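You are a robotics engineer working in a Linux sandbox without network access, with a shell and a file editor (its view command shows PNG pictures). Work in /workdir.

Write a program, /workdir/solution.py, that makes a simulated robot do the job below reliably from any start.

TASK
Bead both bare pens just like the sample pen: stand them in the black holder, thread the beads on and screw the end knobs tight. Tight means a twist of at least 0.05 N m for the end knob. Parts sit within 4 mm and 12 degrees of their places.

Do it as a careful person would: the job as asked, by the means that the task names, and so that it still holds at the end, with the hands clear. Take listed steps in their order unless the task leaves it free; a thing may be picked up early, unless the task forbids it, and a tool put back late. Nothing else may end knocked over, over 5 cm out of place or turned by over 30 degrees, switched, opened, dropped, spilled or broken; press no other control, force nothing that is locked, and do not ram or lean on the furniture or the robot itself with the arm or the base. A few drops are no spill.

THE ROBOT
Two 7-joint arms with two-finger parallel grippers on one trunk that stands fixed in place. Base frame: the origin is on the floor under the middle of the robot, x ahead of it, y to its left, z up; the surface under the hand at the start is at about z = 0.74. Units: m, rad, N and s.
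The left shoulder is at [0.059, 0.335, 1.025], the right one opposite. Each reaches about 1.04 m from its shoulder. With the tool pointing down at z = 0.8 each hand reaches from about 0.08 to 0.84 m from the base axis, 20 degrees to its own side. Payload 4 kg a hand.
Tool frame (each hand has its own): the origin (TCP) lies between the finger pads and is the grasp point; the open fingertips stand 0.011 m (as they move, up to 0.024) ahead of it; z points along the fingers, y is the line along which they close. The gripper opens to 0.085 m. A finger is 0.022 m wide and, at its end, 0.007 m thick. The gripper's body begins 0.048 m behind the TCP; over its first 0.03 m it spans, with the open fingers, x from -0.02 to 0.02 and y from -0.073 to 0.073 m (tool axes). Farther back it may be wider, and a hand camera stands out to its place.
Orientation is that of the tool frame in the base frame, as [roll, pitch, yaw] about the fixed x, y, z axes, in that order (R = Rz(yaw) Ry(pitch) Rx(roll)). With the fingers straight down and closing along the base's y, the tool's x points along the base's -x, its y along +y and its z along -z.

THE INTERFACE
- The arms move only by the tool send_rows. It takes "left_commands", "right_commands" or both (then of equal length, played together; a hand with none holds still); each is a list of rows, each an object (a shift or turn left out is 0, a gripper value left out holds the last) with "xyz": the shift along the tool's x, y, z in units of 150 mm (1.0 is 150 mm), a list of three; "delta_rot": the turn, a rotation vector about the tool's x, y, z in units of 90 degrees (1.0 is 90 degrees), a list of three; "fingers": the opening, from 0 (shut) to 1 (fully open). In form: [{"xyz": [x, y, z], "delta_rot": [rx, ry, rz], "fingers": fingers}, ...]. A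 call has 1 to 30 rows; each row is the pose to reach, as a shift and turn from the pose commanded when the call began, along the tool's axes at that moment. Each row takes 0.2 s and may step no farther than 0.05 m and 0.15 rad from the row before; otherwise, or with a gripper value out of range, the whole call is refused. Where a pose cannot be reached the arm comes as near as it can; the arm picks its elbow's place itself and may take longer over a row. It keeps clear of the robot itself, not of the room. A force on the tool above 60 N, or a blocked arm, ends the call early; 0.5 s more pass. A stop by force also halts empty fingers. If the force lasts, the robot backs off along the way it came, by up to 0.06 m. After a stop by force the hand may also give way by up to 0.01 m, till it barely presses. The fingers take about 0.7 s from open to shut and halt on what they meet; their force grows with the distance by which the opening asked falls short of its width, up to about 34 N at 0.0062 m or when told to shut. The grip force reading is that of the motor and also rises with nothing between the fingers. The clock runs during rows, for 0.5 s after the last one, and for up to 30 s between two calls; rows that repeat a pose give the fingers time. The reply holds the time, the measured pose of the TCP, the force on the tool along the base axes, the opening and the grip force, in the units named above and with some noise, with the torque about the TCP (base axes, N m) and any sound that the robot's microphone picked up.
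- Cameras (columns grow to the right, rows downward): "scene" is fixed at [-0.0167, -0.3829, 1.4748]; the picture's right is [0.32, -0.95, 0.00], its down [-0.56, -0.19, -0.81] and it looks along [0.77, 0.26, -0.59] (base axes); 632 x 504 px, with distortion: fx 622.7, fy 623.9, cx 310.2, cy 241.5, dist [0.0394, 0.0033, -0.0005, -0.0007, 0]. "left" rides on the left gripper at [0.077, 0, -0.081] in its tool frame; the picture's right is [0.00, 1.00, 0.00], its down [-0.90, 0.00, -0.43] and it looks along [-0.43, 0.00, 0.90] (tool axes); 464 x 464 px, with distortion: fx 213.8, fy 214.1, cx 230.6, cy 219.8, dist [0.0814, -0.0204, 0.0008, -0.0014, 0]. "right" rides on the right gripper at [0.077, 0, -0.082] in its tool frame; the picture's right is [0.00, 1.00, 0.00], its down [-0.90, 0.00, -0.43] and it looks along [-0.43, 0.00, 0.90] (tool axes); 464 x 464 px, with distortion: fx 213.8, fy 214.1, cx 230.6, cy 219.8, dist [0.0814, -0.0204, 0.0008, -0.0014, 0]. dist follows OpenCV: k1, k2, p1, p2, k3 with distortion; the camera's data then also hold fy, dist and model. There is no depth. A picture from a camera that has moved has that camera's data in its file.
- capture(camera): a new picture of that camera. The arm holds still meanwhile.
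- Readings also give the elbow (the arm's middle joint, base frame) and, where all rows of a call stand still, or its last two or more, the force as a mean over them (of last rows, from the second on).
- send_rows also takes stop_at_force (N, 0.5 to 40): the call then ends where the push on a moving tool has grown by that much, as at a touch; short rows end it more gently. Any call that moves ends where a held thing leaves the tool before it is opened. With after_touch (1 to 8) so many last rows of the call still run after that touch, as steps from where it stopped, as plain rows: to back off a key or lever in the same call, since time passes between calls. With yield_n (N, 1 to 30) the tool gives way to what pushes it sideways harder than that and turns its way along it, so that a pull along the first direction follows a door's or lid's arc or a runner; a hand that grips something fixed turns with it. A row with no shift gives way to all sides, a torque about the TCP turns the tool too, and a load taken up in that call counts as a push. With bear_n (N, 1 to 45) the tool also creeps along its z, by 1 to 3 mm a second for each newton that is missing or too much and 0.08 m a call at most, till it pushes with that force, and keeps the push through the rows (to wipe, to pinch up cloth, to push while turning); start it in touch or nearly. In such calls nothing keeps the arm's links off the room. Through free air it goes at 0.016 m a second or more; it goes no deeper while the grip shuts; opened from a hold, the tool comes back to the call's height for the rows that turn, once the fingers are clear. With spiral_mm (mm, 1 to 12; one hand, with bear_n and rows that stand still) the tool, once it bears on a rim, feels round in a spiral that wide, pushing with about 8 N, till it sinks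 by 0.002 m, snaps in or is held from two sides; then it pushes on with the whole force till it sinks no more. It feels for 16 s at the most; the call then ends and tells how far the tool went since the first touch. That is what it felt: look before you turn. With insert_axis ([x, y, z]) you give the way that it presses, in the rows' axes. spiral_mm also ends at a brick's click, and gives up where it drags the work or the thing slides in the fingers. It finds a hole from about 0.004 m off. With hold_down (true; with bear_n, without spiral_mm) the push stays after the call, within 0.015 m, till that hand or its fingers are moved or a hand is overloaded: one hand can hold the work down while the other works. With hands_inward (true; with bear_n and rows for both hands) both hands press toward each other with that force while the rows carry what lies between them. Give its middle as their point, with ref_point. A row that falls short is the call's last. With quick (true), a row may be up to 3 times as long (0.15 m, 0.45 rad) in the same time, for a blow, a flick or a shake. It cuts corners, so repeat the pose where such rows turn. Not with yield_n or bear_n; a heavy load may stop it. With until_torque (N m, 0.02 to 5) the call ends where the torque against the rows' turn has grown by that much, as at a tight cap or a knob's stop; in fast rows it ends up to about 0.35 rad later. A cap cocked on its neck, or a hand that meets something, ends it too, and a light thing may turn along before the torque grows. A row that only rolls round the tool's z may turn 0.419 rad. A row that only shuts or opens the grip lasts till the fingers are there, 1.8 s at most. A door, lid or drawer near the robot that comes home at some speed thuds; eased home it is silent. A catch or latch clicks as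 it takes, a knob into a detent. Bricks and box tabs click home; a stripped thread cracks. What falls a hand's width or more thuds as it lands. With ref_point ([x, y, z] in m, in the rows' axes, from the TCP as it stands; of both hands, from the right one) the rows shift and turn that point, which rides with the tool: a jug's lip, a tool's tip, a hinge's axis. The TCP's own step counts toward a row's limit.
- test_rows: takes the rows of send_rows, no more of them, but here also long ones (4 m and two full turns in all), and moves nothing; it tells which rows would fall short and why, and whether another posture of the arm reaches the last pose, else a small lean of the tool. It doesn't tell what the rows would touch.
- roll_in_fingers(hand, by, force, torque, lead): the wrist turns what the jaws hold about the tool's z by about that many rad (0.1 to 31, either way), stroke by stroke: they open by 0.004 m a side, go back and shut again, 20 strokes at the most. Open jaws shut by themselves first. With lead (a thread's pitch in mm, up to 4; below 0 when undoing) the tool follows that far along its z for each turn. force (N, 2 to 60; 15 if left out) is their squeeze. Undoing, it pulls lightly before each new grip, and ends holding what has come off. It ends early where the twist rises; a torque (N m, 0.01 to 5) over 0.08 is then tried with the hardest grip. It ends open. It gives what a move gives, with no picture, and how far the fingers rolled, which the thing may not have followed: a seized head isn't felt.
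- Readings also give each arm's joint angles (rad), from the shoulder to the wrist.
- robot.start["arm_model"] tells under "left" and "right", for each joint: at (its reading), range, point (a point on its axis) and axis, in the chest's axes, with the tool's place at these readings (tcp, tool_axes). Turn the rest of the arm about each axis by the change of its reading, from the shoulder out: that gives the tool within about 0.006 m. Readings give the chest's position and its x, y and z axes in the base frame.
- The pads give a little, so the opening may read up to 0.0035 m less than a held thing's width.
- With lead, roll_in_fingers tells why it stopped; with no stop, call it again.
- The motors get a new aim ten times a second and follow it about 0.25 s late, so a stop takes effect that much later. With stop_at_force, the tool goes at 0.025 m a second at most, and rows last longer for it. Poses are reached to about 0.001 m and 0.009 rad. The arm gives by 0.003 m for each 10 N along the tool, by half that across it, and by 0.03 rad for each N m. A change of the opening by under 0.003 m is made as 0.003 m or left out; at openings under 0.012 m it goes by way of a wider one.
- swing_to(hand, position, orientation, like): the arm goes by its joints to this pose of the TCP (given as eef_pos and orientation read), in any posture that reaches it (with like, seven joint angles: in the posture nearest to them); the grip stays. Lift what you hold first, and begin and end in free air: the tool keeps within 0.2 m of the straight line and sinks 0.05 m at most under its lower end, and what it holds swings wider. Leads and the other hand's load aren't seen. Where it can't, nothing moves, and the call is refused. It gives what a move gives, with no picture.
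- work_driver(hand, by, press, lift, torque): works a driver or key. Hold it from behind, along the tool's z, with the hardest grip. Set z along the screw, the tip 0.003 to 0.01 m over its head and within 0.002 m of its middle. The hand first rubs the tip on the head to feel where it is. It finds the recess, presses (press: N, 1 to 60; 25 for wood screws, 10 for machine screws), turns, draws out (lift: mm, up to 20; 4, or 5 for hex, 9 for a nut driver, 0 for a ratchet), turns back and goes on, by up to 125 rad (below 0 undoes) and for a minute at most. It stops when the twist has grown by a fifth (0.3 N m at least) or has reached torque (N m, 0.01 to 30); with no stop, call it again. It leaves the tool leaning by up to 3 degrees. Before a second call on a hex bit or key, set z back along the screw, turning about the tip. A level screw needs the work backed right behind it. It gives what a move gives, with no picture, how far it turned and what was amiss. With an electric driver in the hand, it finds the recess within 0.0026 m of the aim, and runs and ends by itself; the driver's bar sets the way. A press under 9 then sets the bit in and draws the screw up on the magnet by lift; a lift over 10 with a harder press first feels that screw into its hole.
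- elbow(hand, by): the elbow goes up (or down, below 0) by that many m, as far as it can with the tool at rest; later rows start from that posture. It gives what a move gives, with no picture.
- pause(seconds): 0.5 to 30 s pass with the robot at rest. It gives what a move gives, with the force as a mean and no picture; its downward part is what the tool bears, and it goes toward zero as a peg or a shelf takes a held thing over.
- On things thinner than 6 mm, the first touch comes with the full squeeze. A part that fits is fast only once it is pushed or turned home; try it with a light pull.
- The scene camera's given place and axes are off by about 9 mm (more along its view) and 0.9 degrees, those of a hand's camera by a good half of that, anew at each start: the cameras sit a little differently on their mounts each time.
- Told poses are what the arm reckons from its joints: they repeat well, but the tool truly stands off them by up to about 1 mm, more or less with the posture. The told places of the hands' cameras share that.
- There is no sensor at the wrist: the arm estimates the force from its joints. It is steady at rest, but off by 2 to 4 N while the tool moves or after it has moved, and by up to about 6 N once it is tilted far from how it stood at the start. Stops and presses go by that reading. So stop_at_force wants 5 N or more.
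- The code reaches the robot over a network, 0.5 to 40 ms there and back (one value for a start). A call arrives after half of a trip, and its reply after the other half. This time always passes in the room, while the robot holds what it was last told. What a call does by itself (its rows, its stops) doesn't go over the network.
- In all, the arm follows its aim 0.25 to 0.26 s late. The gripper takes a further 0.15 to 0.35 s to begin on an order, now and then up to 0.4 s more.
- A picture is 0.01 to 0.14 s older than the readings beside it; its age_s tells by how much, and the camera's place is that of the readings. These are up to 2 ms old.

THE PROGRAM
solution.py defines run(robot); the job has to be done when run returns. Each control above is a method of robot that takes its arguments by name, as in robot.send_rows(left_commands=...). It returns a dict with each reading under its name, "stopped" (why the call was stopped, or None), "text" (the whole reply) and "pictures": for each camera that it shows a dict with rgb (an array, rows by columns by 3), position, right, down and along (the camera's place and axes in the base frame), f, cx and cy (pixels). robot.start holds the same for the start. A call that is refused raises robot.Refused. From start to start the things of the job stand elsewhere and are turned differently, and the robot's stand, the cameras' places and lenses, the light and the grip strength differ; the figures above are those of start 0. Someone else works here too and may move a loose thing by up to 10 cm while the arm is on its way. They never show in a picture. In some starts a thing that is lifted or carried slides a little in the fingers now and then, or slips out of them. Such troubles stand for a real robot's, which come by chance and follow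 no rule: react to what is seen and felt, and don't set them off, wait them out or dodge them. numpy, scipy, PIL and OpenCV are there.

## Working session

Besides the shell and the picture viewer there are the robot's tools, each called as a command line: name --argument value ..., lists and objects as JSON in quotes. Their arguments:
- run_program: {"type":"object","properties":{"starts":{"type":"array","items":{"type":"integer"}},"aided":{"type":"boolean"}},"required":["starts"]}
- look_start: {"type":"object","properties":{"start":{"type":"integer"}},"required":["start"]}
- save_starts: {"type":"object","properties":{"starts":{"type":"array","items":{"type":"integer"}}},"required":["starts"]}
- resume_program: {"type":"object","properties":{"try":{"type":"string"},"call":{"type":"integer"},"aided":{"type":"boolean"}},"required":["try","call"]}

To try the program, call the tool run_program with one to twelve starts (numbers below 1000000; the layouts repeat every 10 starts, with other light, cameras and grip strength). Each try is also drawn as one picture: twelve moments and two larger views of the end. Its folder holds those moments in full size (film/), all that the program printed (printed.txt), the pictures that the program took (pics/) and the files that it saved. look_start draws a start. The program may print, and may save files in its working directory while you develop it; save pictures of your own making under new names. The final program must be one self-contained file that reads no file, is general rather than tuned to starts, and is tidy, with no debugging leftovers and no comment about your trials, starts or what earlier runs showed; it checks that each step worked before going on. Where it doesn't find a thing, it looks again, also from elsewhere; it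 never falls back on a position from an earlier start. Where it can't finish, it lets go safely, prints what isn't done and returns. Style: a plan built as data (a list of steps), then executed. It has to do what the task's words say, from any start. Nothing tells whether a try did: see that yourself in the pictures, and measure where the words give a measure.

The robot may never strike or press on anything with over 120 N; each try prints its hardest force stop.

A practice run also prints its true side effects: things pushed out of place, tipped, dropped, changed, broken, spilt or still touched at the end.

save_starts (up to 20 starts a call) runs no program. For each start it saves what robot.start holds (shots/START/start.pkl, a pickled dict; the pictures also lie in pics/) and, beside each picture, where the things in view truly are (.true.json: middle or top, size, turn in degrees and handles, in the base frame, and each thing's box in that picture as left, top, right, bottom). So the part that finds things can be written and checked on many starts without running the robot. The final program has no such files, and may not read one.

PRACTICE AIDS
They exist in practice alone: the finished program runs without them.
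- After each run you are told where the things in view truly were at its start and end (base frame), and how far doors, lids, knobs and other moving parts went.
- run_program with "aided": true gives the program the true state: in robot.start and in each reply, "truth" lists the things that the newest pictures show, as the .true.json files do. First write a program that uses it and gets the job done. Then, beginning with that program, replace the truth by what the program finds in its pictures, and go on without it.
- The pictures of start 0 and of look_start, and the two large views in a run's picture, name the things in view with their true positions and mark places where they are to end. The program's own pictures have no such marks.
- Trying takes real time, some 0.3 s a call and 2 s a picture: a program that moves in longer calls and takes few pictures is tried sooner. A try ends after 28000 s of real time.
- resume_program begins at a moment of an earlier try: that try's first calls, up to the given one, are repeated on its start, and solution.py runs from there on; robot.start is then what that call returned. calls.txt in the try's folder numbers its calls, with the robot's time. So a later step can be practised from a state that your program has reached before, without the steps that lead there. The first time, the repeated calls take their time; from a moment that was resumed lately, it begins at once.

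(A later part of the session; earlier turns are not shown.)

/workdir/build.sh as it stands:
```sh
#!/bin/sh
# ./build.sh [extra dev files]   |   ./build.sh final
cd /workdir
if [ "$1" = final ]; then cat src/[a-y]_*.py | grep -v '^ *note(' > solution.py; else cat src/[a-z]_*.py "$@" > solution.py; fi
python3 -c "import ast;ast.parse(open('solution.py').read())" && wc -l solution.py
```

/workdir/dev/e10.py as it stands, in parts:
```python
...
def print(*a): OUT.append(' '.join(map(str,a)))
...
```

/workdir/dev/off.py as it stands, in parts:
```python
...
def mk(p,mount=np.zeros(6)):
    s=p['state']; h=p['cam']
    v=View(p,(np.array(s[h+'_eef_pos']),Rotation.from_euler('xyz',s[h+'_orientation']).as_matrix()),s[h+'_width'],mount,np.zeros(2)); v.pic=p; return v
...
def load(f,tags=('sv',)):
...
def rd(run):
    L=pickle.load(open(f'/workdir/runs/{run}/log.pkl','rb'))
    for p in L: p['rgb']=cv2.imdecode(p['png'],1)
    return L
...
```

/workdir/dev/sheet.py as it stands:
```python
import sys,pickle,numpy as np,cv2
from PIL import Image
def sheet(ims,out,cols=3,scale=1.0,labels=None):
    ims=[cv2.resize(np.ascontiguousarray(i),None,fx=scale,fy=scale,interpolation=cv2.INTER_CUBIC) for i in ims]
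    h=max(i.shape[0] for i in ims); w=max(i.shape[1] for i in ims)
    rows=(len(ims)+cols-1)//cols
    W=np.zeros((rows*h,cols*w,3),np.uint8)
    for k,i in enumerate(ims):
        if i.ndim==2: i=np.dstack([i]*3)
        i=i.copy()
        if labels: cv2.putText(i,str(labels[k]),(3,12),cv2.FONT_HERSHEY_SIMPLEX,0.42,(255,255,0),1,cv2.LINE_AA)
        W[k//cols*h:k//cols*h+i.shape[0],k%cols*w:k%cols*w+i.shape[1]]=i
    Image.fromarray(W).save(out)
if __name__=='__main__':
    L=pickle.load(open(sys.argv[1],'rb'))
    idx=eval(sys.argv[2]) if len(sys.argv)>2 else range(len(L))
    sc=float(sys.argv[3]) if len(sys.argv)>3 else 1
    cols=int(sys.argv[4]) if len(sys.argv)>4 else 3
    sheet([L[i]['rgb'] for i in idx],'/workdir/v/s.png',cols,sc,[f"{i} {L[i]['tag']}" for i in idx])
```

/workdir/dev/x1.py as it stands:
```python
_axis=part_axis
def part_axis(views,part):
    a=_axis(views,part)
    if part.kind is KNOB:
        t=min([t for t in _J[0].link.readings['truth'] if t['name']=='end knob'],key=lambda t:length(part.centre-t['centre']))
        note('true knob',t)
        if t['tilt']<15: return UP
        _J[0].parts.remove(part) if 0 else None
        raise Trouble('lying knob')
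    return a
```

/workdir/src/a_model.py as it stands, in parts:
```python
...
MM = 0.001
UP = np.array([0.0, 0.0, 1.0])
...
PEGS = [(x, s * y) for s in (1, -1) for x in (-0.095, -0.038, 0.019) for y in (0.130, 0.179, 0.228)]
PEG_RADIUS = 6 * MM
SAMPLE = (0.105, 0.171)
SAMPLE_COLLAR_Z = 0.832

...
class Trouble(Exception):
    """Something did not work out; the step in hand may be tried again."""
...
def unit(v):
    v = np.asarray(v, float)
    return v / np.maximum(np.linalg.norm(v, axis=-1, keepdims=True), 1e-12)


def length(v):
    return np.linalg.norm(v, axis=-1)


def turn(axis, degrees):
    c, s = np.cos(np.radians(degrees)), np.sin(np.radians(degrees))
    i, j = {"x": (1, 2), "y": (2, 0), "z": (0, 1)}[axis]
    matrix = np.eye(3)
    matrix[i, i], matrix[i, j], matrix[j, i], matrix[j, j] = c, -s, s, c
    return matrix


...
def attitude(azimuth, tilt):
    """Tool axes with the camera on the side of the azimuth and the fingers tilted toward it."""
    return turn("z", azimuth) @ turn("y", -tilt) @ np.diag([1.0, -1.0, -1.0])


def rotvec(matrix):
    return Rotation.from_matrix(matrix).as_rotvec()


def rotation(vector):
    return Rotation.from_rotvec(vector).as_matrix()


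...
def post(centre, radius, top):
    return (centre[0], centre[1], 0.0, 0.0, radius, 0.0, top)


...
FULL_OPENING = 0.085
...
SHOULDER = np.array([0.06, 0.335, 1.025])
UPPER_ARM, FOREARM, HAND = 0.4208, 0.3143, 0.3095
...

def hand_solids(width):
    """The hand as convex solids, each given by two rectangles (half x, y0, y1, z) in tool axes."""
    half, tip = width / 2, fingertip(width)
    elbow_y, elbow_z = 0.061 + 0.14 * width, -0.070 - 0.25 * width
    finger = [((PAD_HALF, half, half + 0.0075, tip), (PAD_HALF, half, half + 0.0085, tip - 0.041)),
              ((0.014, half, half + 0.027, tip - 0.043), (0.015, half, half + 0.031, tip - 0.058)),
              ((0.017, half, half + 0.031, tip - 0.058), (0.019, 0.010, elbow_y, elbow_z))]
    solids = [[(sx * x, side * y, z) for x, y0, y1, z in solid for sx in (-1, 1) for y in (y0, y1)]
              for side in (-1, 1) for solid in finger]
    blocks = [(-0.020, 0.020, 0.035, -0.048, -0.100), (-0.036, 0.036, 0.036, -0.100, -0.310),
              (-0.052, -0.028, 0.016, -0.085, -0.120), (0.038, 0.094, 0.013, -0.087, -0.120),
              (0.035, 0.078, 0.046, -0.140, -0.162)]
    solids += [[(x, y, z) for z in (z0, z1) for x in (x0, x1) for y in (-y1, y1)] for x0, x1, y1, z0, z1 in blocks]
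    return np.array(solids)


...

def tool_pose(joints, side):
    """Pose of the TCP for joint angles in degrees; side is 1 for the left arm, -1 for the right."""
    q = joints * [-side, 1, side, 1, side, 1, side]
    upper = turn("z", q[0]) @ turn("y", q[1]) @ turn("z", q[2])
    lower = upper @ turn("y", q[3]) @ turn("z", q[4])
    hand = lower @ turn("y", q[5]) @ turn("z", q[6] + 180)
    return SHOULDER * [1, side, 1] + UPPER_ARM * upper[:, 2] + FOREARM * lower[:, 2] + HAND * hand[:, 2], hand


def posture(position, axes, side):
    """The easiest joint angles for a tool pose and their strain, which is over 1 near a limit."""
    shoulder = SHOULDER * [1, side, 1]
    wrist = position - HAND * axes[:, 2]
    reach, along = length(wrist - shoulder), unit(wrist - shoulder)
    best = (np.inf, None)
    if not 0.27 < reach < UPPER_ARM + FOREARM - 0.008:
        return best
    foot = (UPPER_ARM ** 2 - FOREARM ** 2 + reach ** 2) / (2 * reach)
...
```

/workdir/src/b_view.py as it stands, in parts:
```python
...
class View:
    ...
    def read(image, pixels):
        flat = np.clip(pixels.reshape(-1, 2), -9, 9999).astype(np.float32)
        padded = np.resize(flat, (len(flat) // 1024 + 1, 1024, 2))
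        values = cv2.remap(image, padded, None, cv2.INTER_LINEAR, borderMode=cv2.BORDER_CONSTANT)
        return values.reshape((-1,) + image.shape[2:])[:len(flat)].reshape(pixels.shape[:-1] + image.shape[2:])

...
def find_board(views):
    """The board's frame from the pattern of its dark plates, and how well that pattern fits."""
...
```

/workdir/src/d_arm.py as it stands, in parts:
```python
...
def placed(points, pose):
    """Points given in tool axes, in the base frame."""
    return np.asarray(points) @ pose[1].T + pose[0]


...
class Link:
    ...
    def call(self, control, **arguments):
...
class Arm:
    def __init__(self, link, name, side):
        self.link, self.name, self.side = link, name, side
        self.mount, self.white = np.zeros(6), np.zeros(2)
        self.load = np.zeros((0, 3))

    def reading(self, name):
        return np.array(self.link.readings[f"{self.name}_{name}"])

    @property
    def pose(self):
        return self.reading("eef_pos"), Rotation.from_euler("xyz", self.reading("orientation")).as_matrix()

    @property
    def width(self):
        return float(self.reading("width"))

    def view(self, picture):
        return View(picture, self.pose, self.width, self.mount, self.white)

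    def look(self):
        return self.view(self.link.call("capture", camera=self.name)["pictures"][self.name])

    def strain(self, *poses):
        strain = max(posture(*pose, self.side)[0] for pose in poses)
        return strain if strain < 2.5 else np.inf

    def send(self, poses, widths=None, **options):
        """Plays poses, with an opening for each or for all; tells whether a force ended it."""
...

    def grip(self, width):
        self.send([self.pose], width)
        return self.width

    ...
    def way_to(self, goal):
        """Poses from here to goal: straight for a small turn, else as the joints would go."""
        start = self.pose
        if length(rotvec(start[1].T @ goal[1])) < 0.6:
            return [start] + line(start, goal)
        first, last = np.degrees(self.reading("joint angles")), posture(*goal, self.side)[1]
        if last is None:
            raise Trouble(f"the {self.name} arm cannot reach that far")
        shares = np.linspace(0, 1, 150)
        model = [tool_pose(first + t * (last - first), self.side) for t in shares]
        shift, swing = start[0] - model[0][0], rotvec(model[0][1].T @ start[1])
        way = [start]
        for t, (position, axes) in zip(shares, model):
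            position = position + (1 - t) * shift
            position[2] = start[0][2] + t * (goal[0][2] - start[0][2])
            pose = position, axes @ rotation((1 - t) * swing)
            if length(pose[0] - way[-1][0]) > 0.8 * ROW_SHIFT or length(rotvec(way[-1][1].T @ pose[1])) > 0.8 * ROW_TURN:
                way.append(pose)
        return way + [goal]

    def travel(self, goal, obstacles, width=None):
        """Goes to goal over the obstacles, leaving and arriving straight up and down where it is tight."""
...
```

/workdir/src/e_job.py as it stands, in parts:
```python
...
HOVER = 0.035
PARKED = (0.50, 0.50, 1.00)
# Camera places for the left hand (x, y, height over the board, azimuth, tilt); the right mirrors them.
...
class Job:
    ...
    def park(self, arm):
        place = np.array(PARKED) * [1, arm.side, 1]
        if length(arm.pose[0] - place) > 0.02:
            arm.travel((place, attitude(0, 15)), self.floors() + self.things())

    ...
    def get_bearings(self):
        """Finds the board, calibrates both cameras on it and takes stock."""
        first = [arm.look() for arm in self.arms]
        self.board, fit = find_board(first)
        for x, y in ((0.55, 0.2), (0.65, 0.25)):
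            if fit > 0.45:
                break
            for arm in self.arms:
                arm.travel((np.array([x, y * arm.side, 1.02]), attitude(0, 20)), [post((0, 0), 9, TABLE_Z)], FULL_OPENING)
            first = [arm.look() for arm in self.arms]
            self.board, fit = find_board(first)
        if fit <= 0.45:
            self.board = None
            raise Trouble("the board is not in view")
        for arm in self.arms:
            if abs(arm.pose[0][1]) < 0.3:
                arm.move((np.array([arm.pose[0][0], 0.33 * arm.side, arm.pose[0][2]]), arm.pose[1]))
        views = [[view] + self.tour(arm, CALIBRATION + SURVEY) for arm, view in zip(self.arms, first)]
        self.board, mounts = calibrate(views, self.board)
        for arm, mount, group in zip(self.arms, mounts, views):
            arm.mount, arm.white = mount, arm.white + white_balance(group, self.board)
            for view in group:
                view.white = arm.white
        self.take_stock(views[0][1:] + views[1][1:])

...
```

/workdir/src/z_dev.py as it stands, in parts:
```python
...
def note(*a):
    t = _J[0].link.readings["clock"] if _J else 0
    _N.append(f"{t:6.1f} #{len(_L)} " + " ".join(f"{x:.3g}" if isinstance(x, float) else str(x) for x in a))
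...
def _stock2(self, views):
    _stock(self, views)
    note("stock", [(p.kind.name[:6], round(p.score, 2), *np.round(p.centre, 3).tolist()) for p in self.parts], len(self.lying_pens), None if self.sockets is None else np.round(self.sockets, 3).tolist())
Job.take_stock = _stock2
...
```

View /workdir/v/s.png

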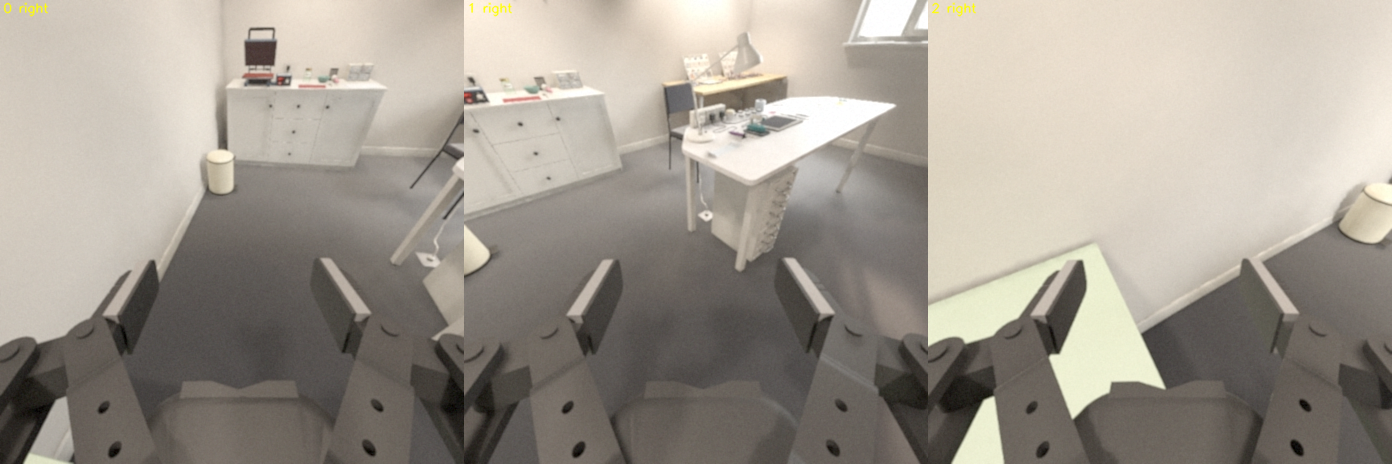

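```bash
cd /workdir && cat > dev/ik1.py <<'E'
exec(open('/workdir/dev/off.py').read())
st,C=pickle.load(open('/workdir/runs/018_start9/calls.pkl','rb'))
def swivel(q,side):
    pos,ax=tool_pose(q,side); sh=SHOULDER*[1,side,1]; w=pos-HAND*ax[:,2]; al=unit(w-sh); ab=unit(UP-al*al[2]); out=side*np.cross(ab,al)
    qq=q*[-side,1,side,1,side,1,side]; e=(turn('z',qq[0])@turn('y',qq[1]))[:,2]
    return np.degrees(np.arctan2(e@out,e@ab))
def jac(q,side):
    p,a=tool_pose(q,side); J=[]
    for i in range(7):
        d=np.zeros(7); d[i]=1e-3; p2,a2=tool_pose(q+d,side); J.append(np.r_[p2-p,rotvec(a2@a.T)]/np.radians(1e-3))
    return np.array(J).T
if __name__=='__main__':
    q0=np.degrees(st['right_joint angles']); t=0; prev=q0
    print(q0.round(),swivel(q0,-1))
    for c,k,r in C:
        if c=='send_rows':
            q=np.degrees(r['right_joint angles']); n=np.linalg.svd(jac((q+prev)/2,-1))[2][-1]; n*=np.sign(n[2])
            print(len(k['right_commands']),round(r['clock']-t,1),np.array(r['right_elbow']).round(2),q.round().astype(int),'sw',round(swivel(q,-1)),'null',round(n@(q-prev),2),'|dq|',round(length(q-prev),1),'toward0',round(n@(q0-q),0))
            prev=q; t=r['clock']
E
python3 dev/ik1.py | head -105
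```

```text
[ -2.  34. -41.  78.  22.  76. 141.] 24.270269169548865
30 6.6 [ 0.36 -0.49  1.28] [-26  54 -59  93 -47 -79  71] sw 45 null 0.22 |dq| 187.2 toward0 -0.0
10 2.5 [ 0.32 -0.46  1.33] [ -25   44  -47   92  -79 -101   55] sw 32 null 15.93 |dq| 44.8 toward0 38.0
30 7.0 [ 0.32 -0.49  1.31] [ -30   47  -50   47 -110 -105   95] sw 40 null 9.74 |dq| 67.9 toward0 30.0
11 2.7 [ 0.36 -0.41  1.31] [ -14   48   -2   66 -114 -108   58] sw 1 null 37.32 |dq| 65.8 toward0 -22.0
19 4.4 [ 0.26 -0.37  1.39] [-10  29 -11 104 -49 -40  39] sw 6 null 2.59 |dq| 105.2 toward0 -3.0
16 3.8 [ 0.14 -0.39  1.43] [-33  13 -10  92  -4  61  25] sw 3 null -37.88 |dq| 114.7 toward0 50.0
1 0.8 [ 0.15 -0.39  1.43] [-31  15 -10  92  -2  55  23] sw 3 null 0.29 |dq| 6.7 toward0 13.0
1 0.8 [ 0.16 -0.39  1.43] [-30  16 -10  93  -2  48  24] sw 3 null 0.17 |dq| 7.6 toward0 16.0
1 0.7 [ 0.17 -0.39  1.42] [-27  18 -10  93   0  42  22] sw 4 null 0.2 |dq| 7.7 toward0 19.0
1 1.0 [ 0.18 -0.4   1.42] [-26  19 -11  95   0  33  23] sw 4 null 0.1 |dq| 8.6 toward0 24.0
1 0.7 [ 0.2  -0.4   1.42] [-24  21 -11  96   0  27  23] sw 5 null 0.11 |dq| 7.3 toward0 30.0
1 0.8 [ 0.21 -0.4   1.41] [-23  23 -13  97   0  19  23] sw 6 null 0.02 |dq| 8.4 toward0 39.0
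1 0.7 [ 0.22 -0.41  1.41] [-25  25 -17 100  -1  10  26] sw 8 null 0.28 |dq| 10.6 toward0 50.0
1 0.7 [ 0.23 -0.42  1.4 ] [-26  27 -22 101  -2   3  27] sw 11 null 0.22 |dq| 9.0 toward0 60.0
1 0.8 [ 0.24 -0.43  1.39] [-27  30 -27 103  -1  -5  28] sw 14 null -0.26 |dq| 10.3 toward0 -64.0
1 0.9 [ 0.26 -0.45  1.38] [-30  34 -32 106   2 -13  28] sw 18 null -0.02 |dq| 11.5 toward0 -66.0
1 1.1 [ 0.27 -0.46  1.36] [-30  37 -36 108   5 -21  27] sw 22 null 0.25 |dq| 10.3 toward0 -66.0
1 0.8 [ 0.3  -0.48  1.34] [-31  42 -40 110   9 -29  27] sw 26 null 0.22 |dq| 11.0 toward0 -67.0
1 0.8 [ 0.32 -0.49  1.32] [-30  46 -43 112  13 -37  26] sw 30 null 0.43 |dq| 10.6 toward0 -70.0
1 0.9 [ 0.34 -0.5   1.29] [-31  51 -46 114  16 -44  27] sw 34 null -1.87 |dq| 9.8 toward0 -70.0
1 0.7 [ 0.34 -0.5   1.29] [-31  52 -47 114  17 -45  27] sw 35 null 0.14 |dq| 2.1 toward0 -73.0
1 0.9 [ 0.31 -0.5   1.32] [-32  46 -45 111  19 -34  20] sw 31 null 5.58 |dq| 14.9 toward0 -80.0
1 0.7 [ 0.29 -0.5   1.34] [-35  42 -45 109  21 -23  16] sw 29 null 2.63 |dq| 12.8 toward0 -85.0
1 0.7 [ 0.26 -0.5   1.36] [-38  39 -47 107  27 -12   7] sw 28 null 7.79 |dq| 16.8 toward0 -97.0
1 0.9 [ 0.24 -0.5   1.36] [-43  37 -51 105  28  -1   6] sw 30 null 0.37 |dq| 12.9 toward0 -101.0
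1 0.7 [ 0.22 -0.51  1.37] [-47  35 -55 102  27  10   5] sw 31 null -0.37 |dq| 12.7 toward0 99.0
1 0.7 [ 0.2  -0.51  1.38] [-51  33 -58 100  25  19   6] sw 31 null 0.05 |dq| 10.9 toward0 94.0
1 0.8 [ 0.18 -0.5   1.39] [-53  31 -58  98  23  28   6] sw 30 null 0.05 |dq| 9.5 toward0 89.0
1 0.7 [ 0.17 -0.5   1.4 ] [-55  29 -60  97  23  35   3] sw 30 null -3.42 |dq| 8.8 toward0 89.0
1 0.8 [ 0.15 -0.49  1.4 ] [-58  27 -61  96  21  42   4] sw 29 null 0.24 |dq| 8.2 toward0 86.0
1 0.8 [ 0.14 -0.48  1.41] [-60  24 -60  95  19  49   3] sw 26 null 0.57 |dq| 7.3 toward0 84.0
1 0.8 [ 0.13 -0.47  1.42] [-60  22 -59  94  18  55   2] sw 24 null 0.56 |dq| 7.1 toward0 83.0
1 0.7 [ 0.12 -0.45  1.42] [-62  19 -58  95  16  59   1] sw 21 null 0.56 |dq| 5.9 toward0 81.0
1 0.7 [ 0.12 -0.45  1.42] [-61  19 -58  94  16  61   1] sw 21 null 0.11 |dq| 1.7 toward0 80.0
1 0.8 [ 0.13 -0.46  1.42] [-58  21 -57  94  18  56   0] sw 23 null 0.85 |dq| 6.3 toward0 80.0
1 0.7 [ 0.15 -0.47  1.41] [-56  24 -57  93  21  52  -2] sw 25 null -1.51 |dq| 6.8 toward0 82.0
1 0.8 [ 0.16 -0.48  1.41] [-53  26 -56  93  22  47  -3] sw 26 null 0.73 |dq| 6.7 toward0 81.0
1 0.7 [ 0.18 -0.48  1.4 ] [-49  27 -54  93  25  42  -5] sw 26 null 0.76 |dq| 7.0 toward0 82.0
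1 0.7 [ 0.19 -0.48  1.4 ] [-46  29 -52  92  27  37  -6] sw 27 null 0.63 |dq| 7.1 toward0 82.0
1 0.8 [ 0.21 -0.48  1.39] [-42  31 -51  92  28  31  -7] sw 27 null 0.6 |dq| 7.0 toward0 84.0
1 0.7 [ 0.23 -0.48  1.38] [-39  33 -49  92  32  27 -11] sw 27 null -2.34 |dq| 8.5 toward0 89.0
1 0.7 [ 0.25 -0.47  1.38] [-35  34 -47  92  34  21 -12] sw 27 null 0.53 |dq| 7.5 toward0 91.0
1 0.7 [ 0.26 -0.46  1.37] [-31  36 -43  92  36  16 -13] sw 26 null 0.39 |dq| 8.3 toward0 96.0
1 0.7 [ 0.28 -0.45  1.36] [-27  37 -41  91  37  11 -14] sw 25 null 0.54 |dq| 6.6 toward0 102.0
1 1.0 [ 0.3  -0.43  1.36] [-22  38 -36  92  38   4 -16] sw 22 null 0.23 |dq| 10.9 toward0 111.0
1 0.9 [ 0.31 -0.41  1.35] [-17  39 -31  92  38  -2 -16] sw 20 null -0.0 |dq| 8.6 toward0 121.0
1 0.8 [ 0.32 -0.39  1.35] [-12  40 -27  92  37  -8 -16] sw 18 null 0.22 |dq| 9.2 toward0 -129.0
1 0.9 [ 0.34 -0.37  1.34] [ -8  42 -24  92  36 -14 -14] sw 16 null 0.04 |dq| 8.4 toward0 -133.0
1 0.7 [ 0.35 -0.35  1.33] [ -3  43 -20  92  34 -19 -13] sw 14 null 2.26 |dq| 8.5 toward0 -135.0
1 1.5 [ 0.36 -0.34  1.32] [ -1  45 -20  92  34 -24 -11] sw 14 null -0.24 |dq| 5.6 toward0 -134.0
1 0.7 [ 0.36 -0.33  1.32] [  0  47 -20  92  33 -27 -10] sw 14 null -0.05 |dq| 4.2 toward0 -133.0
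1 0.8 [ 0.36 -0.33  1.32] [  2  46 -21  86  33 -16 -13] sw 15 null -0.14 |dq| 12.5 toward0 -135.0
1 0.8 [ 0.36 -0.32  1.32] [  4  46 -21  82  31  -6 -15] sw 15 null -0.24 |dq| 11.5 toward0 -134.0
1 1.5 [ 0.36 -0.3   1.32] [  7  46 -19  77  28   2 -16] sw 14 null -0.41 |dq| 10.8 toward0 -120.0
1 1.0 [ 0.35 -0.28  1.32] [ 11  45 -14  72  26  10 -20] sw 10 null 0.36 |dq| 12.3 toward0 101.0
1 0.8 [ 0.35 -0.26  1.32] [ 14  46 -11  67  24  18 -23] sw 9 null 0.29 |dq| 10.6 toward0 80.0
1 0.8 [ 0.35 -0.24  1.31] [ 19  47  -6  63  23  26 -28] sw 5 null 0.42 |dq| 12.7 toward0 62.0
1 0.8 [ 0.35 -0.22  1.31] [ 23  47  -2  59  23  32 -33] sw 2 null 0.26 |dq| 10.5 toward0 47.0
1 0.9 [ 0.34 -0.2   1.31] [ 26  48   1  56  23  39 -38] sw -1 null 0.21 |dq| 10.4 toward0 35.0
1 0.9 [ 0.34 -0.18  1.3 ] [ 29  49   5  53  23  45 -44] sw -4 null 0.34 |dq| 10.1 toward0 26.0
1 0.8 [ 0.33 -0.16  1.3 ] [ 33  50   7  50  23  51 -50] sw -6 null 0.12 |dq| 9.4 toward0 19.0
1 0.8 [ 0.34 -0.17  1.29] [ 30  50   4  47  22  54 -41] sw -3 null 0.11 |dq| 10.6 toward0 14.0
1 0.8 [ 0.35 -0.18  1.29] [ 27  51   0  44  20  57 -34] sw 0 null 0.1 |dq| 10.1 toward0 11.0
1 0.8 [ 0.36 -0.2   1.28] [ 25  52  -3  42  18  60 -25] sw 3 null 0.1 |dq| 10.1 toward0 9.0
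1 0.7 [ 0.37 -0.21  1.28] [ 22  53  -6  38  17  64 -18] sw 5 null 0.13 |dq| 10.5 toward0 6.0
1 0.7 [ 0.38 -0.22  1.27] [ 20  54 -10  36  15  65 -10] sw 8 null 0.11 |dq| 9.1 toward0 4.0
1 0.7 [ 0.39 -0.23  1.27] [ 18  55 -13  33  13  68  -2] sw 11 null 0.15 |dq| 9.6 toward0 2.0
1 0.9 [ 0.4  -0.24  1.26] [ 16  56 -15  30  12  70   5] sw 14 null 0.16 |dq| 8.9 toward0 0.0
1 0.7 [ 0.4  -0.25  1.25] [ 14  58 -18  28  10  72  13] sw 17 null 0.13 |dq| 9.3 toward0 -1.0
1 0.7 [ 0.41 -0.26  1.25] [ 12  59 -21  27   8  73  19] sw 19 null 0.12 |dq| 7.3 toward0 -2.0
1 0.7 [ 0.41 -0.28  1.25] [ 10  59 -24  28   6  71  26] sw 22 null -0.01 |dq| 8.9 toward0 -2.0
1 0.8 [ 0.42 -0.28  1.24] [  8  60 -27  26   5  73  34] sw 24 null 0.12 |dq| 8.7 toward0 -2.0
1 0.8 [ 0.43 -0.3   1.23] [  6  61 -29  26   3  73  41] sw 27 null 0.1 |dq| 8.0 toward0 -2.0
1 0.9 [ 0.43 -0.31  1.22] [  4  63 -32  25   2  73  47] sw 30 null 0.04 |dq| 8.0 toward0 -2.0
1 0.9 [ 0.43 -0.32  1.22] [  2  63 -35  28   0  71  55] sw 32 null 0.04 |dq| 8.7 toward0 -2.0
1 0.7 [ 0.43 -0.33  1.22] [  1  63 -36  28   0  71  57] sw 33 null 0.02 |dq| 3.3 toward0 -1.0
1 0.8 [ 0.43 -0.31  1.22] [  4  63 -33  25   1  74  51] sw 31 null 0.16 |dq| 8.9 toward0 -2.0
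1 1.5 [ 0.43 -0.3   1.22] [  6  63 -30  22   2  78  44] sw 28 null 0.21 |dq| 9.7 toward0 -4.0
1 1.5 [ 0.43 -0.28  1.22] [  9  63 -28  20   4  81  38] sw 26 null 0.11 |dq| 8.2 toward0 -6.0
1 0.8 [ 0.42 -0.27  1.23] [ 10  61 -26  21   5  82  31] sw 24 null 0.15 |dq| 7.3 toward0 -7.0
1 0.8 [ 0.42 -0.25  1.22] [ 13  62 -23  17   7  88  25] sw 22 null 0.16 |dq| 10.3 toward0 -8.0
1 1.4 [ 0.42 -0.24  1.23] [ 15  61 -21  19   8  88  19] sw 19 null 0.02 |dq| 7.5 toward0 -10.0
1 1.3 [ 0.42 -0.22  1.22] [ 17  62 -18  14  10  92  14] sw 17 null 0.29 |dq| 9.0 toward0 -11.0
1 0.7 [ 0.41 -0.22  1.23] [ 19  61 -16  16  12  92   8] sw 15 null 0.02 |dq| 7.1 toward0 -12.0
1 0.9 [ 0.4  -0.2   1.23] [ 21  61 -14  16  13  94   3] sw 13 null 0.14 |dq| 6.6 toward0 -11.0
1 0.8 [ 0.4  -0.2   1.24] [ 22  60 -12  18  15  93  -3] sw 11 null 0.02 |dq| 6.9 toward0 -11.0
1 0.7 [ 0.39 -0.19  1.24] [24 59 -9 21 16 93 -8] sw 9 null 0.14 |dq| 6.9 toward0 -9.0
1 0.7 [ 0.39 -0.18  1.24] [ 25  59  -7  21  18  94 -14] sw 6 null 0.01 |dq| 6.5 toward0 -8.0
1 0.7 [ 0.38 -0.17  1.25] [ 27  57  -5  25  20  92 -20] sw 4 null -0.09 |dq| 8.5 toward0 -7.0
1 0.8 [ 0.37 -0.16  1.26] [ 29  57  -2  27  22  91 -26] sw 2 null 0.12 |dq| 7.1 toward0 -5.0
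1 0.7 [ 0.36 -0.16  1.26] [ 30  56  -3  31  26  90 -32] sw 3 null -4.25 |dq| 9.2 toward0 0.0
1 0.7 [ 0.36 -0.15  1.26] [ 32  55  -1  33  28  89 -39] sw 1 null 0.1 |dq| 7.5 toward0 2.0
1 0.7 [ 0.35 -0.14  1.27] [ 34  55   2  35  29  88 -45] sw -1 null 0.04 |dq| 7.5 toward0 3.0
1 0.7 [ 0.34 -0.13  1.27] [ 36  54   4  39  31  85 -52] sw -4 null -0.09 |dq| 9.4 toward0 4.0
1 0.7 [ 0.33 -0.12  1.27] [ 38  54   7  42  33  84 -59] sw -6 null 0.12 |dq| 8.7 toward0 5.0
1 0.8 [ 0.32 -0.11  1.27] [ 40  54   9  44  35  82 -66] sw -8 null -0.01 |dq| 8.1 toward0 6.0
1 0.7 [ 0.31 -0.1   1.27] [ 43  54  12  47  37  81 -74] sw -10 null 0.06 |dq| 9.5 toward0 7.0
1 0.7 [ 0.31 -0.09  1.27] [ 45  54  14  50  39  79 -81] sw -12 null -0.01 |dq| 8.7 toward0 8.0
1 0.7 [ 0.3  -0.08  1.27] [ 47  55  17  51  40  78 -88] sw -14 null 0.05 |dq| 8.8 toward0 9.0
1 0.8 [ 0.29 -0.07  1.26] [ 50  55  20  55  42  75 -97] sw -17 null 0.08 |dq| 10.8 toward0 9.0
1 0.7 [ 0.28 -0.06  1.26] [  52   56   22   56   44   74 -103] sw -19 null 0.04 |dq| 7.3 toward0 10.0
```

```bash
cd /workdir && cat > dev/x2.py <<'E'
def _run(robot):
    job=Job(robot); L,R=job.arms; fl=[post((0,0),9,0.93)]
    R.travel((np.array([0.5,-0.5,1.05]),attitude(0,15)),fl)
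    for goal in [((0.75,0.25,1.1),(60,45)),((0.65,0.25,1.15),(100,60)),((0.5,0.3,1.15),(125,60))]:
        try:
            L.travel((np.array(goal[0]),attitude(*goal[1])),fl)
        except Trouble as t: note(t)
        L.look()
        note(goal,L.reading("elbow"),np.degrees(L.reading("joint angles")))
    for by in (0.3,-0.05,0.3):
        t=time.time()
        r=job.link.call("elbow",hand="left",by=by); note(time.time()-t,r["text"][:200]); note(L.pose[0]*1000,L.reading("elbow"),np.degrees(L.reading("joint angles")))
        L.send([L.pose]*10); note(L.pose[0]*1000,L.reading("elbow"),np.degrees(L.reading("joint angles")))
E
./build.sh dev/x2.py; python3 - <<'E'
exec(open('/workdir/dev/off.py').read())
W=[.61,.56,.61,.655,.585,.54,.69,.595,.55,.70]
for s in range(10):
    d=pickle.load(open(f'/workdir/shots/{s}/start.pkl','rb'))
    b,fit=find_board([mk(dict(d['pictures'][h],cam=h,state=d)) for h in ('left','right')])
    print(s,b.origin,b.yaw,round(fit,2),round(W[s]-b.origin[1],3))
E
```

```text
1677 solution.py
0 [ 0.706 -0.008  0.753] -3.0 0.58 0.618
1 [ 0.69  -0.08   0.753] -1.5 0.58 0.64
2 [ 0.69  -0.02   0.753] 0.0 0.63 0.63
3 [0.674 0.02  0.753] -3.0 0.62 0.635
4 [ 0.686 -0.048  0.753] -1.5 0.6 0.633
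5 [ 0.678 -0.112  0.753] -10.5 0.72 0.652
6 [0.674 0.06  0.753] -1.5 0.67 0.63
7 [ 0.694 -0.072  0.753] 3.0 0.64 0.667
8 [ 0.69  -0.08   0.753] 0.0 0.71 0.63
9 [0.682 0.072 0.753] -1.5 0.77 0.628
```

run_program --starts '[9]' --aided true

```text
start 9: the program ran to its end; ended at 31 s after 14 calls; force stops 0; side effects: none; picture: runs/019_start9/film.png
truly, at the start (base frame, m): pen holder middle [0.812, 0.082, 0.77], turned 42.0 degrees; bare pen middle [0.595, 0.075, 0.772], turned 0.0 degrees; purple rhinestone bead middle [0.699, 0.19, 0.761], turned 102.0 degrees; silver spacer middle [0.709, 0.303, 0.761], turned 180.0 degrees; pearl bead middle [0.535, -0.047, 0.748], turned -91.0 degrees; gold spacer middle [0.595, 0.205, 0.761], turned 180.0 degrees; teal rhinestone bead middle [0.66, -0.239, 0.748], turned -151.0 degrees; bare pen middle [0.65, 0.075, 0.772], turned 0.0 degrees; purple rhinestone bead middle [0.554, 0.368, 0.748], turned -80.0 degrees; silver spacer middle [0.709, -0.153, 0.761], turned 180.0 degrees; pearl bead middle [0.652, 0.205, 0.765], turned 180.0 degrees; gold spacer middle [0.652, -0.153, 0.761], turned 180.0 degrees; teal rhinestone bead middle [0.709, 0.254, 0.765], turned 180.0 degrees; end knob middle [0.814, -0.049, 0.756], turned 23.0 degrees; end knob middle [0.537, 0.297, 0.748], turned 127.0 degrees; black rhinestone bead middle [0.595, -0.055, 0.765], turned 180.0 degrees
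truly, at the end (base frame, m): pen holder middle [0.812, 0.082, 0.77], turned 42.0 degrees; bare pen middle [0.595, 0.075, 0.772], turned 0.0 degrees; purple rhinestone bead middle [0.699, 0.19, 0.761], turned 102.0 degrees; silver spacer middle [0.709, 0.303, 0.761], turned 180.0 degrees; pearl bead middle [0.535, -0.047, 0.748], turned -91.0 degrees; gold spacer middle [0.595, 0.205, 0.761], turned 180.0 degrees; teal rhinestone bead middle [0.66, -0.239, 0.748], turned -151.0 degrees; bare pen middle [0.65, 0.075, 0.772], turned 0.0 degrees; purple rhinestone bead middle [0.554, 0.368, 0.748], turned -80.0 degrees; silver spacer middle [0.709, -0.153, 0.761], turned 180.0 degrees; pearl bead middle [0.652, 0.205, 0.765], turned 180.0 degrees; gold spacer middle [0.652, -0.153, 0.761], turned 180.0 degrees; teal rhinestone bead middle [0.709, 0.254, 0.765], turned 180.0 degrees; end knob middle [0.814, -0.049, 0.756], turned 23.0 degrees; end knob middle [0.537, 0.297, 0.748], turned 127.0 degrees; sample pen middle [0.796, 0.245, 0.833], turned -90.0 degrees
real 22
```

```bash
cd /workdir && cut -c1-260 runs/019_start9/notes.txt; python3 - <<'E'
exec(open('/workdir/dev/off.py').read())
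L=rd('019_start9')
sheet([np.clip(255*(p['rgb']/255.)**0.8,0,255).astype(np.uint8) for p in L],'/workdir/v/s.png',3,1,[f"{i} {p['cam']}" for i,p in enumerate(L)])
E
```

```text
  16.5 #1 ((0.75, 0.25, 1.1), (60, 45)) [0.35 0.16 1.29] [ 31.28  51.28  24.01  34.49  25.21  86.12 -76.78]
  16.5 #1 the left arm cannot reach that far
  16.5 #2 ((0.65, 0.25, 1.15), (100, 60)) [0.35 0.16 1.29] [ 31.28  51.28  24.01  34.49  25.21  86.12 -76.78]
  19.5 #2 the left arm fell short of its goal
  19.5 #3 ((0.5, 0.3, 1.15), (125, 60)) [0.35 0.11 1.25] [ 38.79  57.41  67.49  33.4    0.29 117.   -87.32]
  20.7 #3 0.738 clock: 20.7
left_eef_pos: [0.582, 0.3059, 1.1334]
left_orientation: [-3.061, -0.894, 1.737]
left_ft_force: [0.3, 2.2, -0.8]
left_wrist_torque: [-0.25, 0.29, 0.37]
left_width: 0.0853
left_grasp_force: 
  20.7 #3 [ 582.   305.9 1133.4] [0.34 0.12 1.26] [ 37.3   55.69  58.33  33.12   6.88 117.28 -90.53]
  23.2 #3 [ 581.9  305.8 1133.3] [0.34 0.12 1.26] [ 37.3   55.69  58.38  33.12   6.88 117.28 -90.53]
  24.5 #3 0.809 clock: 24.5
left_eef_pos: [0.5819, 0.3058, 1.1334]
left_orientation: [-3.061, -0.894, 1.737]
left_ft_force: [0.6, 2.6, -0.2]
left_wrist_torque: [-0.22, 0.23, 0.37]
left_width: 0.0853
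left_grasp_force:
  24.5 #3 [ 581.9  305.8 1133.4] [0.35 0.11 1.24] [ 39.19  58.38  72.02  33.29  -3.09 117.23 -85.71]
  27.0 #3 [ 581.9  305.8 1133.4] [0.35 0.11 1.24] [ 39.19  58.38  71.91  33.29  -3.09 117.23 -85.71]
  28.3 #3 0.797 clock: 28.3
left_eef_pos: [0.582, 0.306, 1.1334]
left_orientation: [-3.061, -0.894, 1.738]
left_ft_force: [0.6, 3.7, -0.7]
left_wrist_torque: [-0.37, 0.15, 0.54]
left_width: 0.0853
left_grasp_force: 0
  28.3 #3 [ 582.   306.  1133.4] [0.34 0.12 1.26] [ 37.41  55.81  58.61  33.12   6.7  117.23 -90.41]
  30.8 #3 [ 581.9  305.8 1133.3] [0.34 0.12 1.26] [ 37.41  55.81  58.73  33.12   6.7  117.23 -90.41]
```

View /workdir/v/s.png

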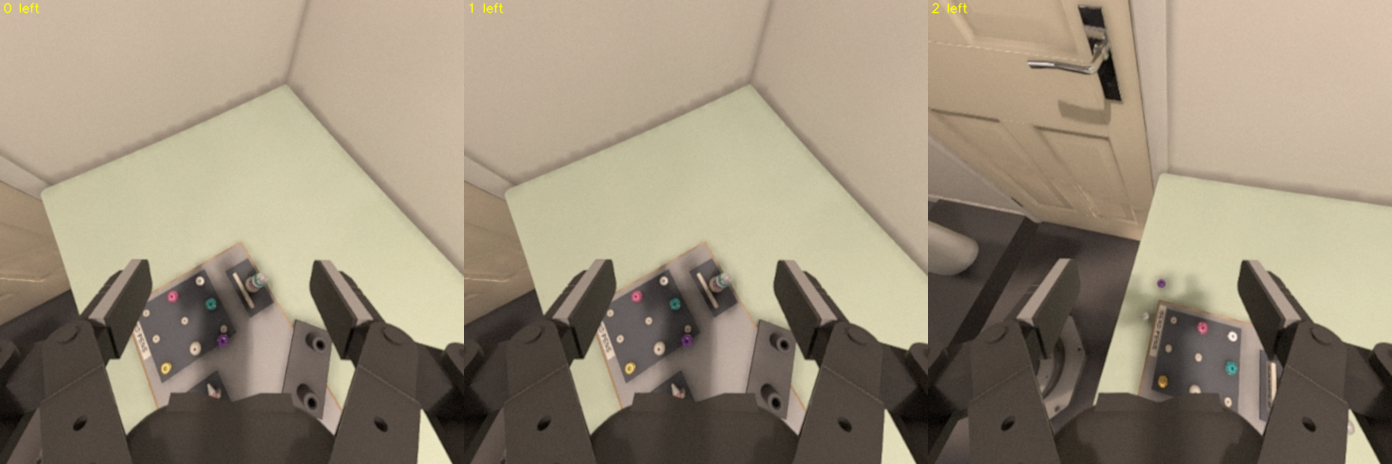

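```bash
cd /workdir
python3 - <<'E'
s=open('src/a_model.py').read()
old=s[s.index("def tool_pose"):s.index("def posture")]
new='''def linkage(joints, side):
    """Elbow, pose of the TCP and Jacobian for joint angles in degrees; side is 1 for the left arm, -1 for the right."""
    frame, place, axes, points = np.eye(3), SHOULDER * [1, side, 1], [], []
    signs, links = (-side, 1, side, 1, side, 1, side), (0, 0, UPPER_ARM, 0, FOREARM, 0, HAND)
    for angle, name, sign, link in zip(joints, "zyzyzyz", signs, links):
        axes.append(sign * frame[:, "xyz".index(name)])
        points.append(place)
        frame = frame @ turn(name, sign * angle)
        place = place + link * frame[:, 2]
    return points[3], (place, frame @ turn("z", 180)), np.hstack([np.cross(axes, place - np.array(points)), axes]).T


def elbow_track(joints, poses, side):
    """Where the elbow is at each pose after the first, as the arm takes the least joint motion."""
    track = []
    for a, b in zip(poses, poses[1:]):
        half_step = np.r_[b[0] - a[0], rotvec(b[1] @ a[1].T)] / 2
        for _ in range(2):
            jacobian = linkage(joints, side)[2]
            joints = joints + np.degrees(jacobian.T @ np.linalg.solve(jacobian @ jacobian.T + 1e-4 * np.eye(6), half_step))
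        track.append(linkage(joints, side)[0])
    return np.array(track)


'''
s=s.replace(old,new)
s=s.replace("PEG_RADIUS = 6 * MM\n","PEG_RADIUS = 6 * MM\nWALL_ROOM = 0.54  # How far to the left of the board's middle the arms keep clear of the wall and its door handle.\n")
open('src/a_model.py','w').write(s)

s=open('src/d_arm.py').read()
s=s.replace("model = [tool_pose(first + t * (last - first), self.side) for t in shares]","model = [linkage(first + t * (last - first), self.side)[1] for t in shares]")
s=s.replace("""        self.load = np.zeros((0, 3))

    def reading""","""        self.load = np.zeros((0, 3))
        self.wall = 0.45

    def reading""")
s=s.replace("""    def view(self, picture):""","""    @property
    def joints(self):
        return np.degrees(self.reading("joint angles"))

    def view(self, picture):""")
s=s.replace("""np.degrees(self.reading("joint angles")), posture""","self.joints, posture")
old=s[s.index("    def strain"):s.index("    def grip")]
new='''    def beyond_wall(self, pose):
        return placed(hand_solids(FULL_OPENING).reshape(-1, 3), pose)[:, 1].max() + 0.01 - self.wall

    def strain(self, *poses):
        strain = max(posture(*pose, self.side)[0] for pose in poses)
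        return strain if strain < 2.5 and max(map(self.beyond_wall, poses)) < 0 else np.inf

    def rows_clear_of_wall(self, poses):
        """How many of these poses the arm can go through at once; the elbow is raised where it nears the wall."""
        if self.side < 0:
            return len(poses)
        for raise_first in (False, True):
            if raise_first:
                self.link.call("elbow", hand=self.name, by=0.3)
            spare = self.wall - 0.04 - elbow_track(self.joints, [self.pose] + poses, self.side)[:, 1]
            count = int(np.argmax(np.r_[spare, -1] < 0))
            if count:
                return count
        count = int(np.argmax(np.r_[spare, -1] < -0.03))
        if not count:
            raise Trouble(f"the {self.name} elbow would meet the wall")
        return min(count, 3)

    def send(self, poses, widths=None, **options):
        """Plays poses, with an opening for each or for all; tells whether a force ended it."""
        widths = widths if isinstance(widths, list) else [widths] * len(poses)
        position, axes = self.pose
        while poses:
            count, rows = self.rows_clear_of_wall(poses[:30]), []
            for pose, width in zip(poses[:count], widths):
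                rows.append({"xyz": list((pose[0] - position) @ axes / 0.15),
                             "delta_rot": list(rotvec(axes.T @ pose[1]) / (np.pi / 2))})
                if width is not None:
                    rows[-1]["fingers"] = min(width / FULL_OPENING, 1.0)
            stopped = self.link.call("send_rows", **{f"{self.name}_commands": rows}, **options)["stopped"]
            if stopped and options and "force" in stopped:
                return True
            if stopped:
                raise Trouble(f"the {self.name} arm stopped: {stopped}")
            (position, axes), poses, widths = pose, poses[count:], widths[count:]
        return False

'''
s=s.replace(old,new)
s=s.replace("""            pose = position, axes @ rotation((1 - t) * swing)
""","""            pose = position, axes @ rotation((1 - t) * swing)
            position[1] -= max(self.beyond_wall(pose), 0) * min(10 * t, 1)
""")
open('src/d_arm.py','w').write(s)

s=open('src/a_model.py').read()
s=s.replace("def hand_solids(width):","@lru_cache(maxsize=64)\ndef hand_solids(width):")
open('src/a_model.py','w').write(s)

s=open('src/e_job.py').read()
s=s.replace("PARKED = (0.50, 0.50, 1.00)","PARKED = (0.50, 0.40, 1.01)")
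s=s.replace("place = np.array(PARKED) * [1, arm.side, 1]","place = np.array(PARKED) * [1, arm.side, 1] + [0, self.board.origin[1], 0]")
old=s[s.index("        for arm in self.arms:\n            if abs(arm.pose[0][1]) < 0.3"):s.index("        views = [[view] + self.tour")]
s=s.replace(old,"""        for arm in self.arms:
            arm.wall = self.board.origin[1] + WALL_ROOM
        self.park(self.arms[1])
""")
open('src/e_job.py','w').write(s)
E
cat > dev/ik2.py <<'E'
exec(open('/workdir/dev/off.py').read())
st,C=pickle.load(open(f'/workdir/runs/{sys.argv[1]}/calls.pkl','rb'))
R=dict(st)
for c,k,r in C:
    for h,side in (('left',1),('right',-1)):
        if c=='send_rows' and h+'_commands' in k and len(k[h+'_commands'])>5:
            p=np.array(R[h+'_eef_pos']); a=Rotation.from_euler('xyz',R[h+'_orientation']).as_matrix()
            P=[(p,a)]+[(p+a@np.array(x['xyz'])*.15,a@rotation(np.array(x['delta_rot'])*np.pi/2)) for x in k[h+'_commands']]
            T=elbow_track(np.degrees(R[h+'_joint angles']),P,side)
            print(h,len(P),'pred',T[-1],'max',(side*T[:,1]).max().round(3),'true',np.array(r[h+'_elbow']),np.degrees(r[h+'_joint angles']).round())
    if c=='elbow': print('elbow up',r['left_elbow'])
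    R.update(r)
E
python3 dev/ik2.py 018_start9; python3 dev/ik2.py 019_start9
```

```text
right 31 pred [ 0.354 -0.492  1.282] max 0.492 true [ 0.357 -0.486  1.279] [-26.  54. -59.  93. -47. -79.  71.]
right 11 pred [ 0.336 -0.492  1.301] max 0.492 true [ 0.317 -0.458  1.332] [ -25.   44.  -47.   92.  -79. -101.   55.]
right 31 pred [ 0.295 -0.484  1.341] max 0.528 true [ 0.324 -0.488  1.313] [ -30.   47.  -50.   47. -110. -105.   95.]
right 12 pred [ 0.354 -0.485  1.286] max 0.488 true [ 0.361 -0.414  1.306] [ -14.   48.   -2.   66. -114. -108.   58.]
right 20 pred [ 0.26  -0.366  1.394] max 0.409 true [ 0.259 -0.372  1.393] [-10.  29. -11. 104. -49. -40.  39.]
right 17 pred [ 0.135 -0.382  1.436] max 0.419 true [ 0.138 -0.387  1.434] [-33.  13. -10.  92.  -4.  61.  25.]
right 31 pred [ 0.151 -0.377  1.434] max 0.382 true [ 0.143 -0.376  1.435] [-26.  13.  -1.  93.  -7.  61.  28.]
left 31 pred [0.343 0.218 1.314] max 0.385 true [0.339 0.219 1.319] [ 23.  45.  12.  40.  24.  88. -28.]
left 11 pred [0.342 0.164 1.287] max 0.212 true [0.345 0.164 1.286] [ 31.  51.  24.  34.  25.  86. -77.]
left 15 pred [0.346 0.149 1.271] max 0.164 true [0.345 0.113 1.246] [ 39.  57.  67.  33.   0. 117. -87.]
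elbow up [0.3439, 0.1239, 1.257]
left 11 pred [0.336 0.124 1.262] max 0.124 true [0.344 0.124 1.257] [ 37.  56.  58.  33.   7. 117. -91.]
elbow up [0.346, 0.1092, 1.2399]
left 11 pred [0.338 0.109 1.246] max 0.109 true [0.346 0.109 1.24 ] [ 39.  58.  72.  33.  -3. 117. -86.]
elbow up [0.3439, 0.1239, 1.257]
left 11 pred [0.336 0.124 1.261] max 0.124 true [0.344 0.124 1.257] [ 37.  56.  59.  33.   7. 117. -90.]
```

```bash
cd /workdir && sed -i 's/round(p.score, 2), \*np/round(float(p.score), 2), *np/' src/z_dev.py && ./build.sh dev/x1.py
```

```text
1716 solution.py
```

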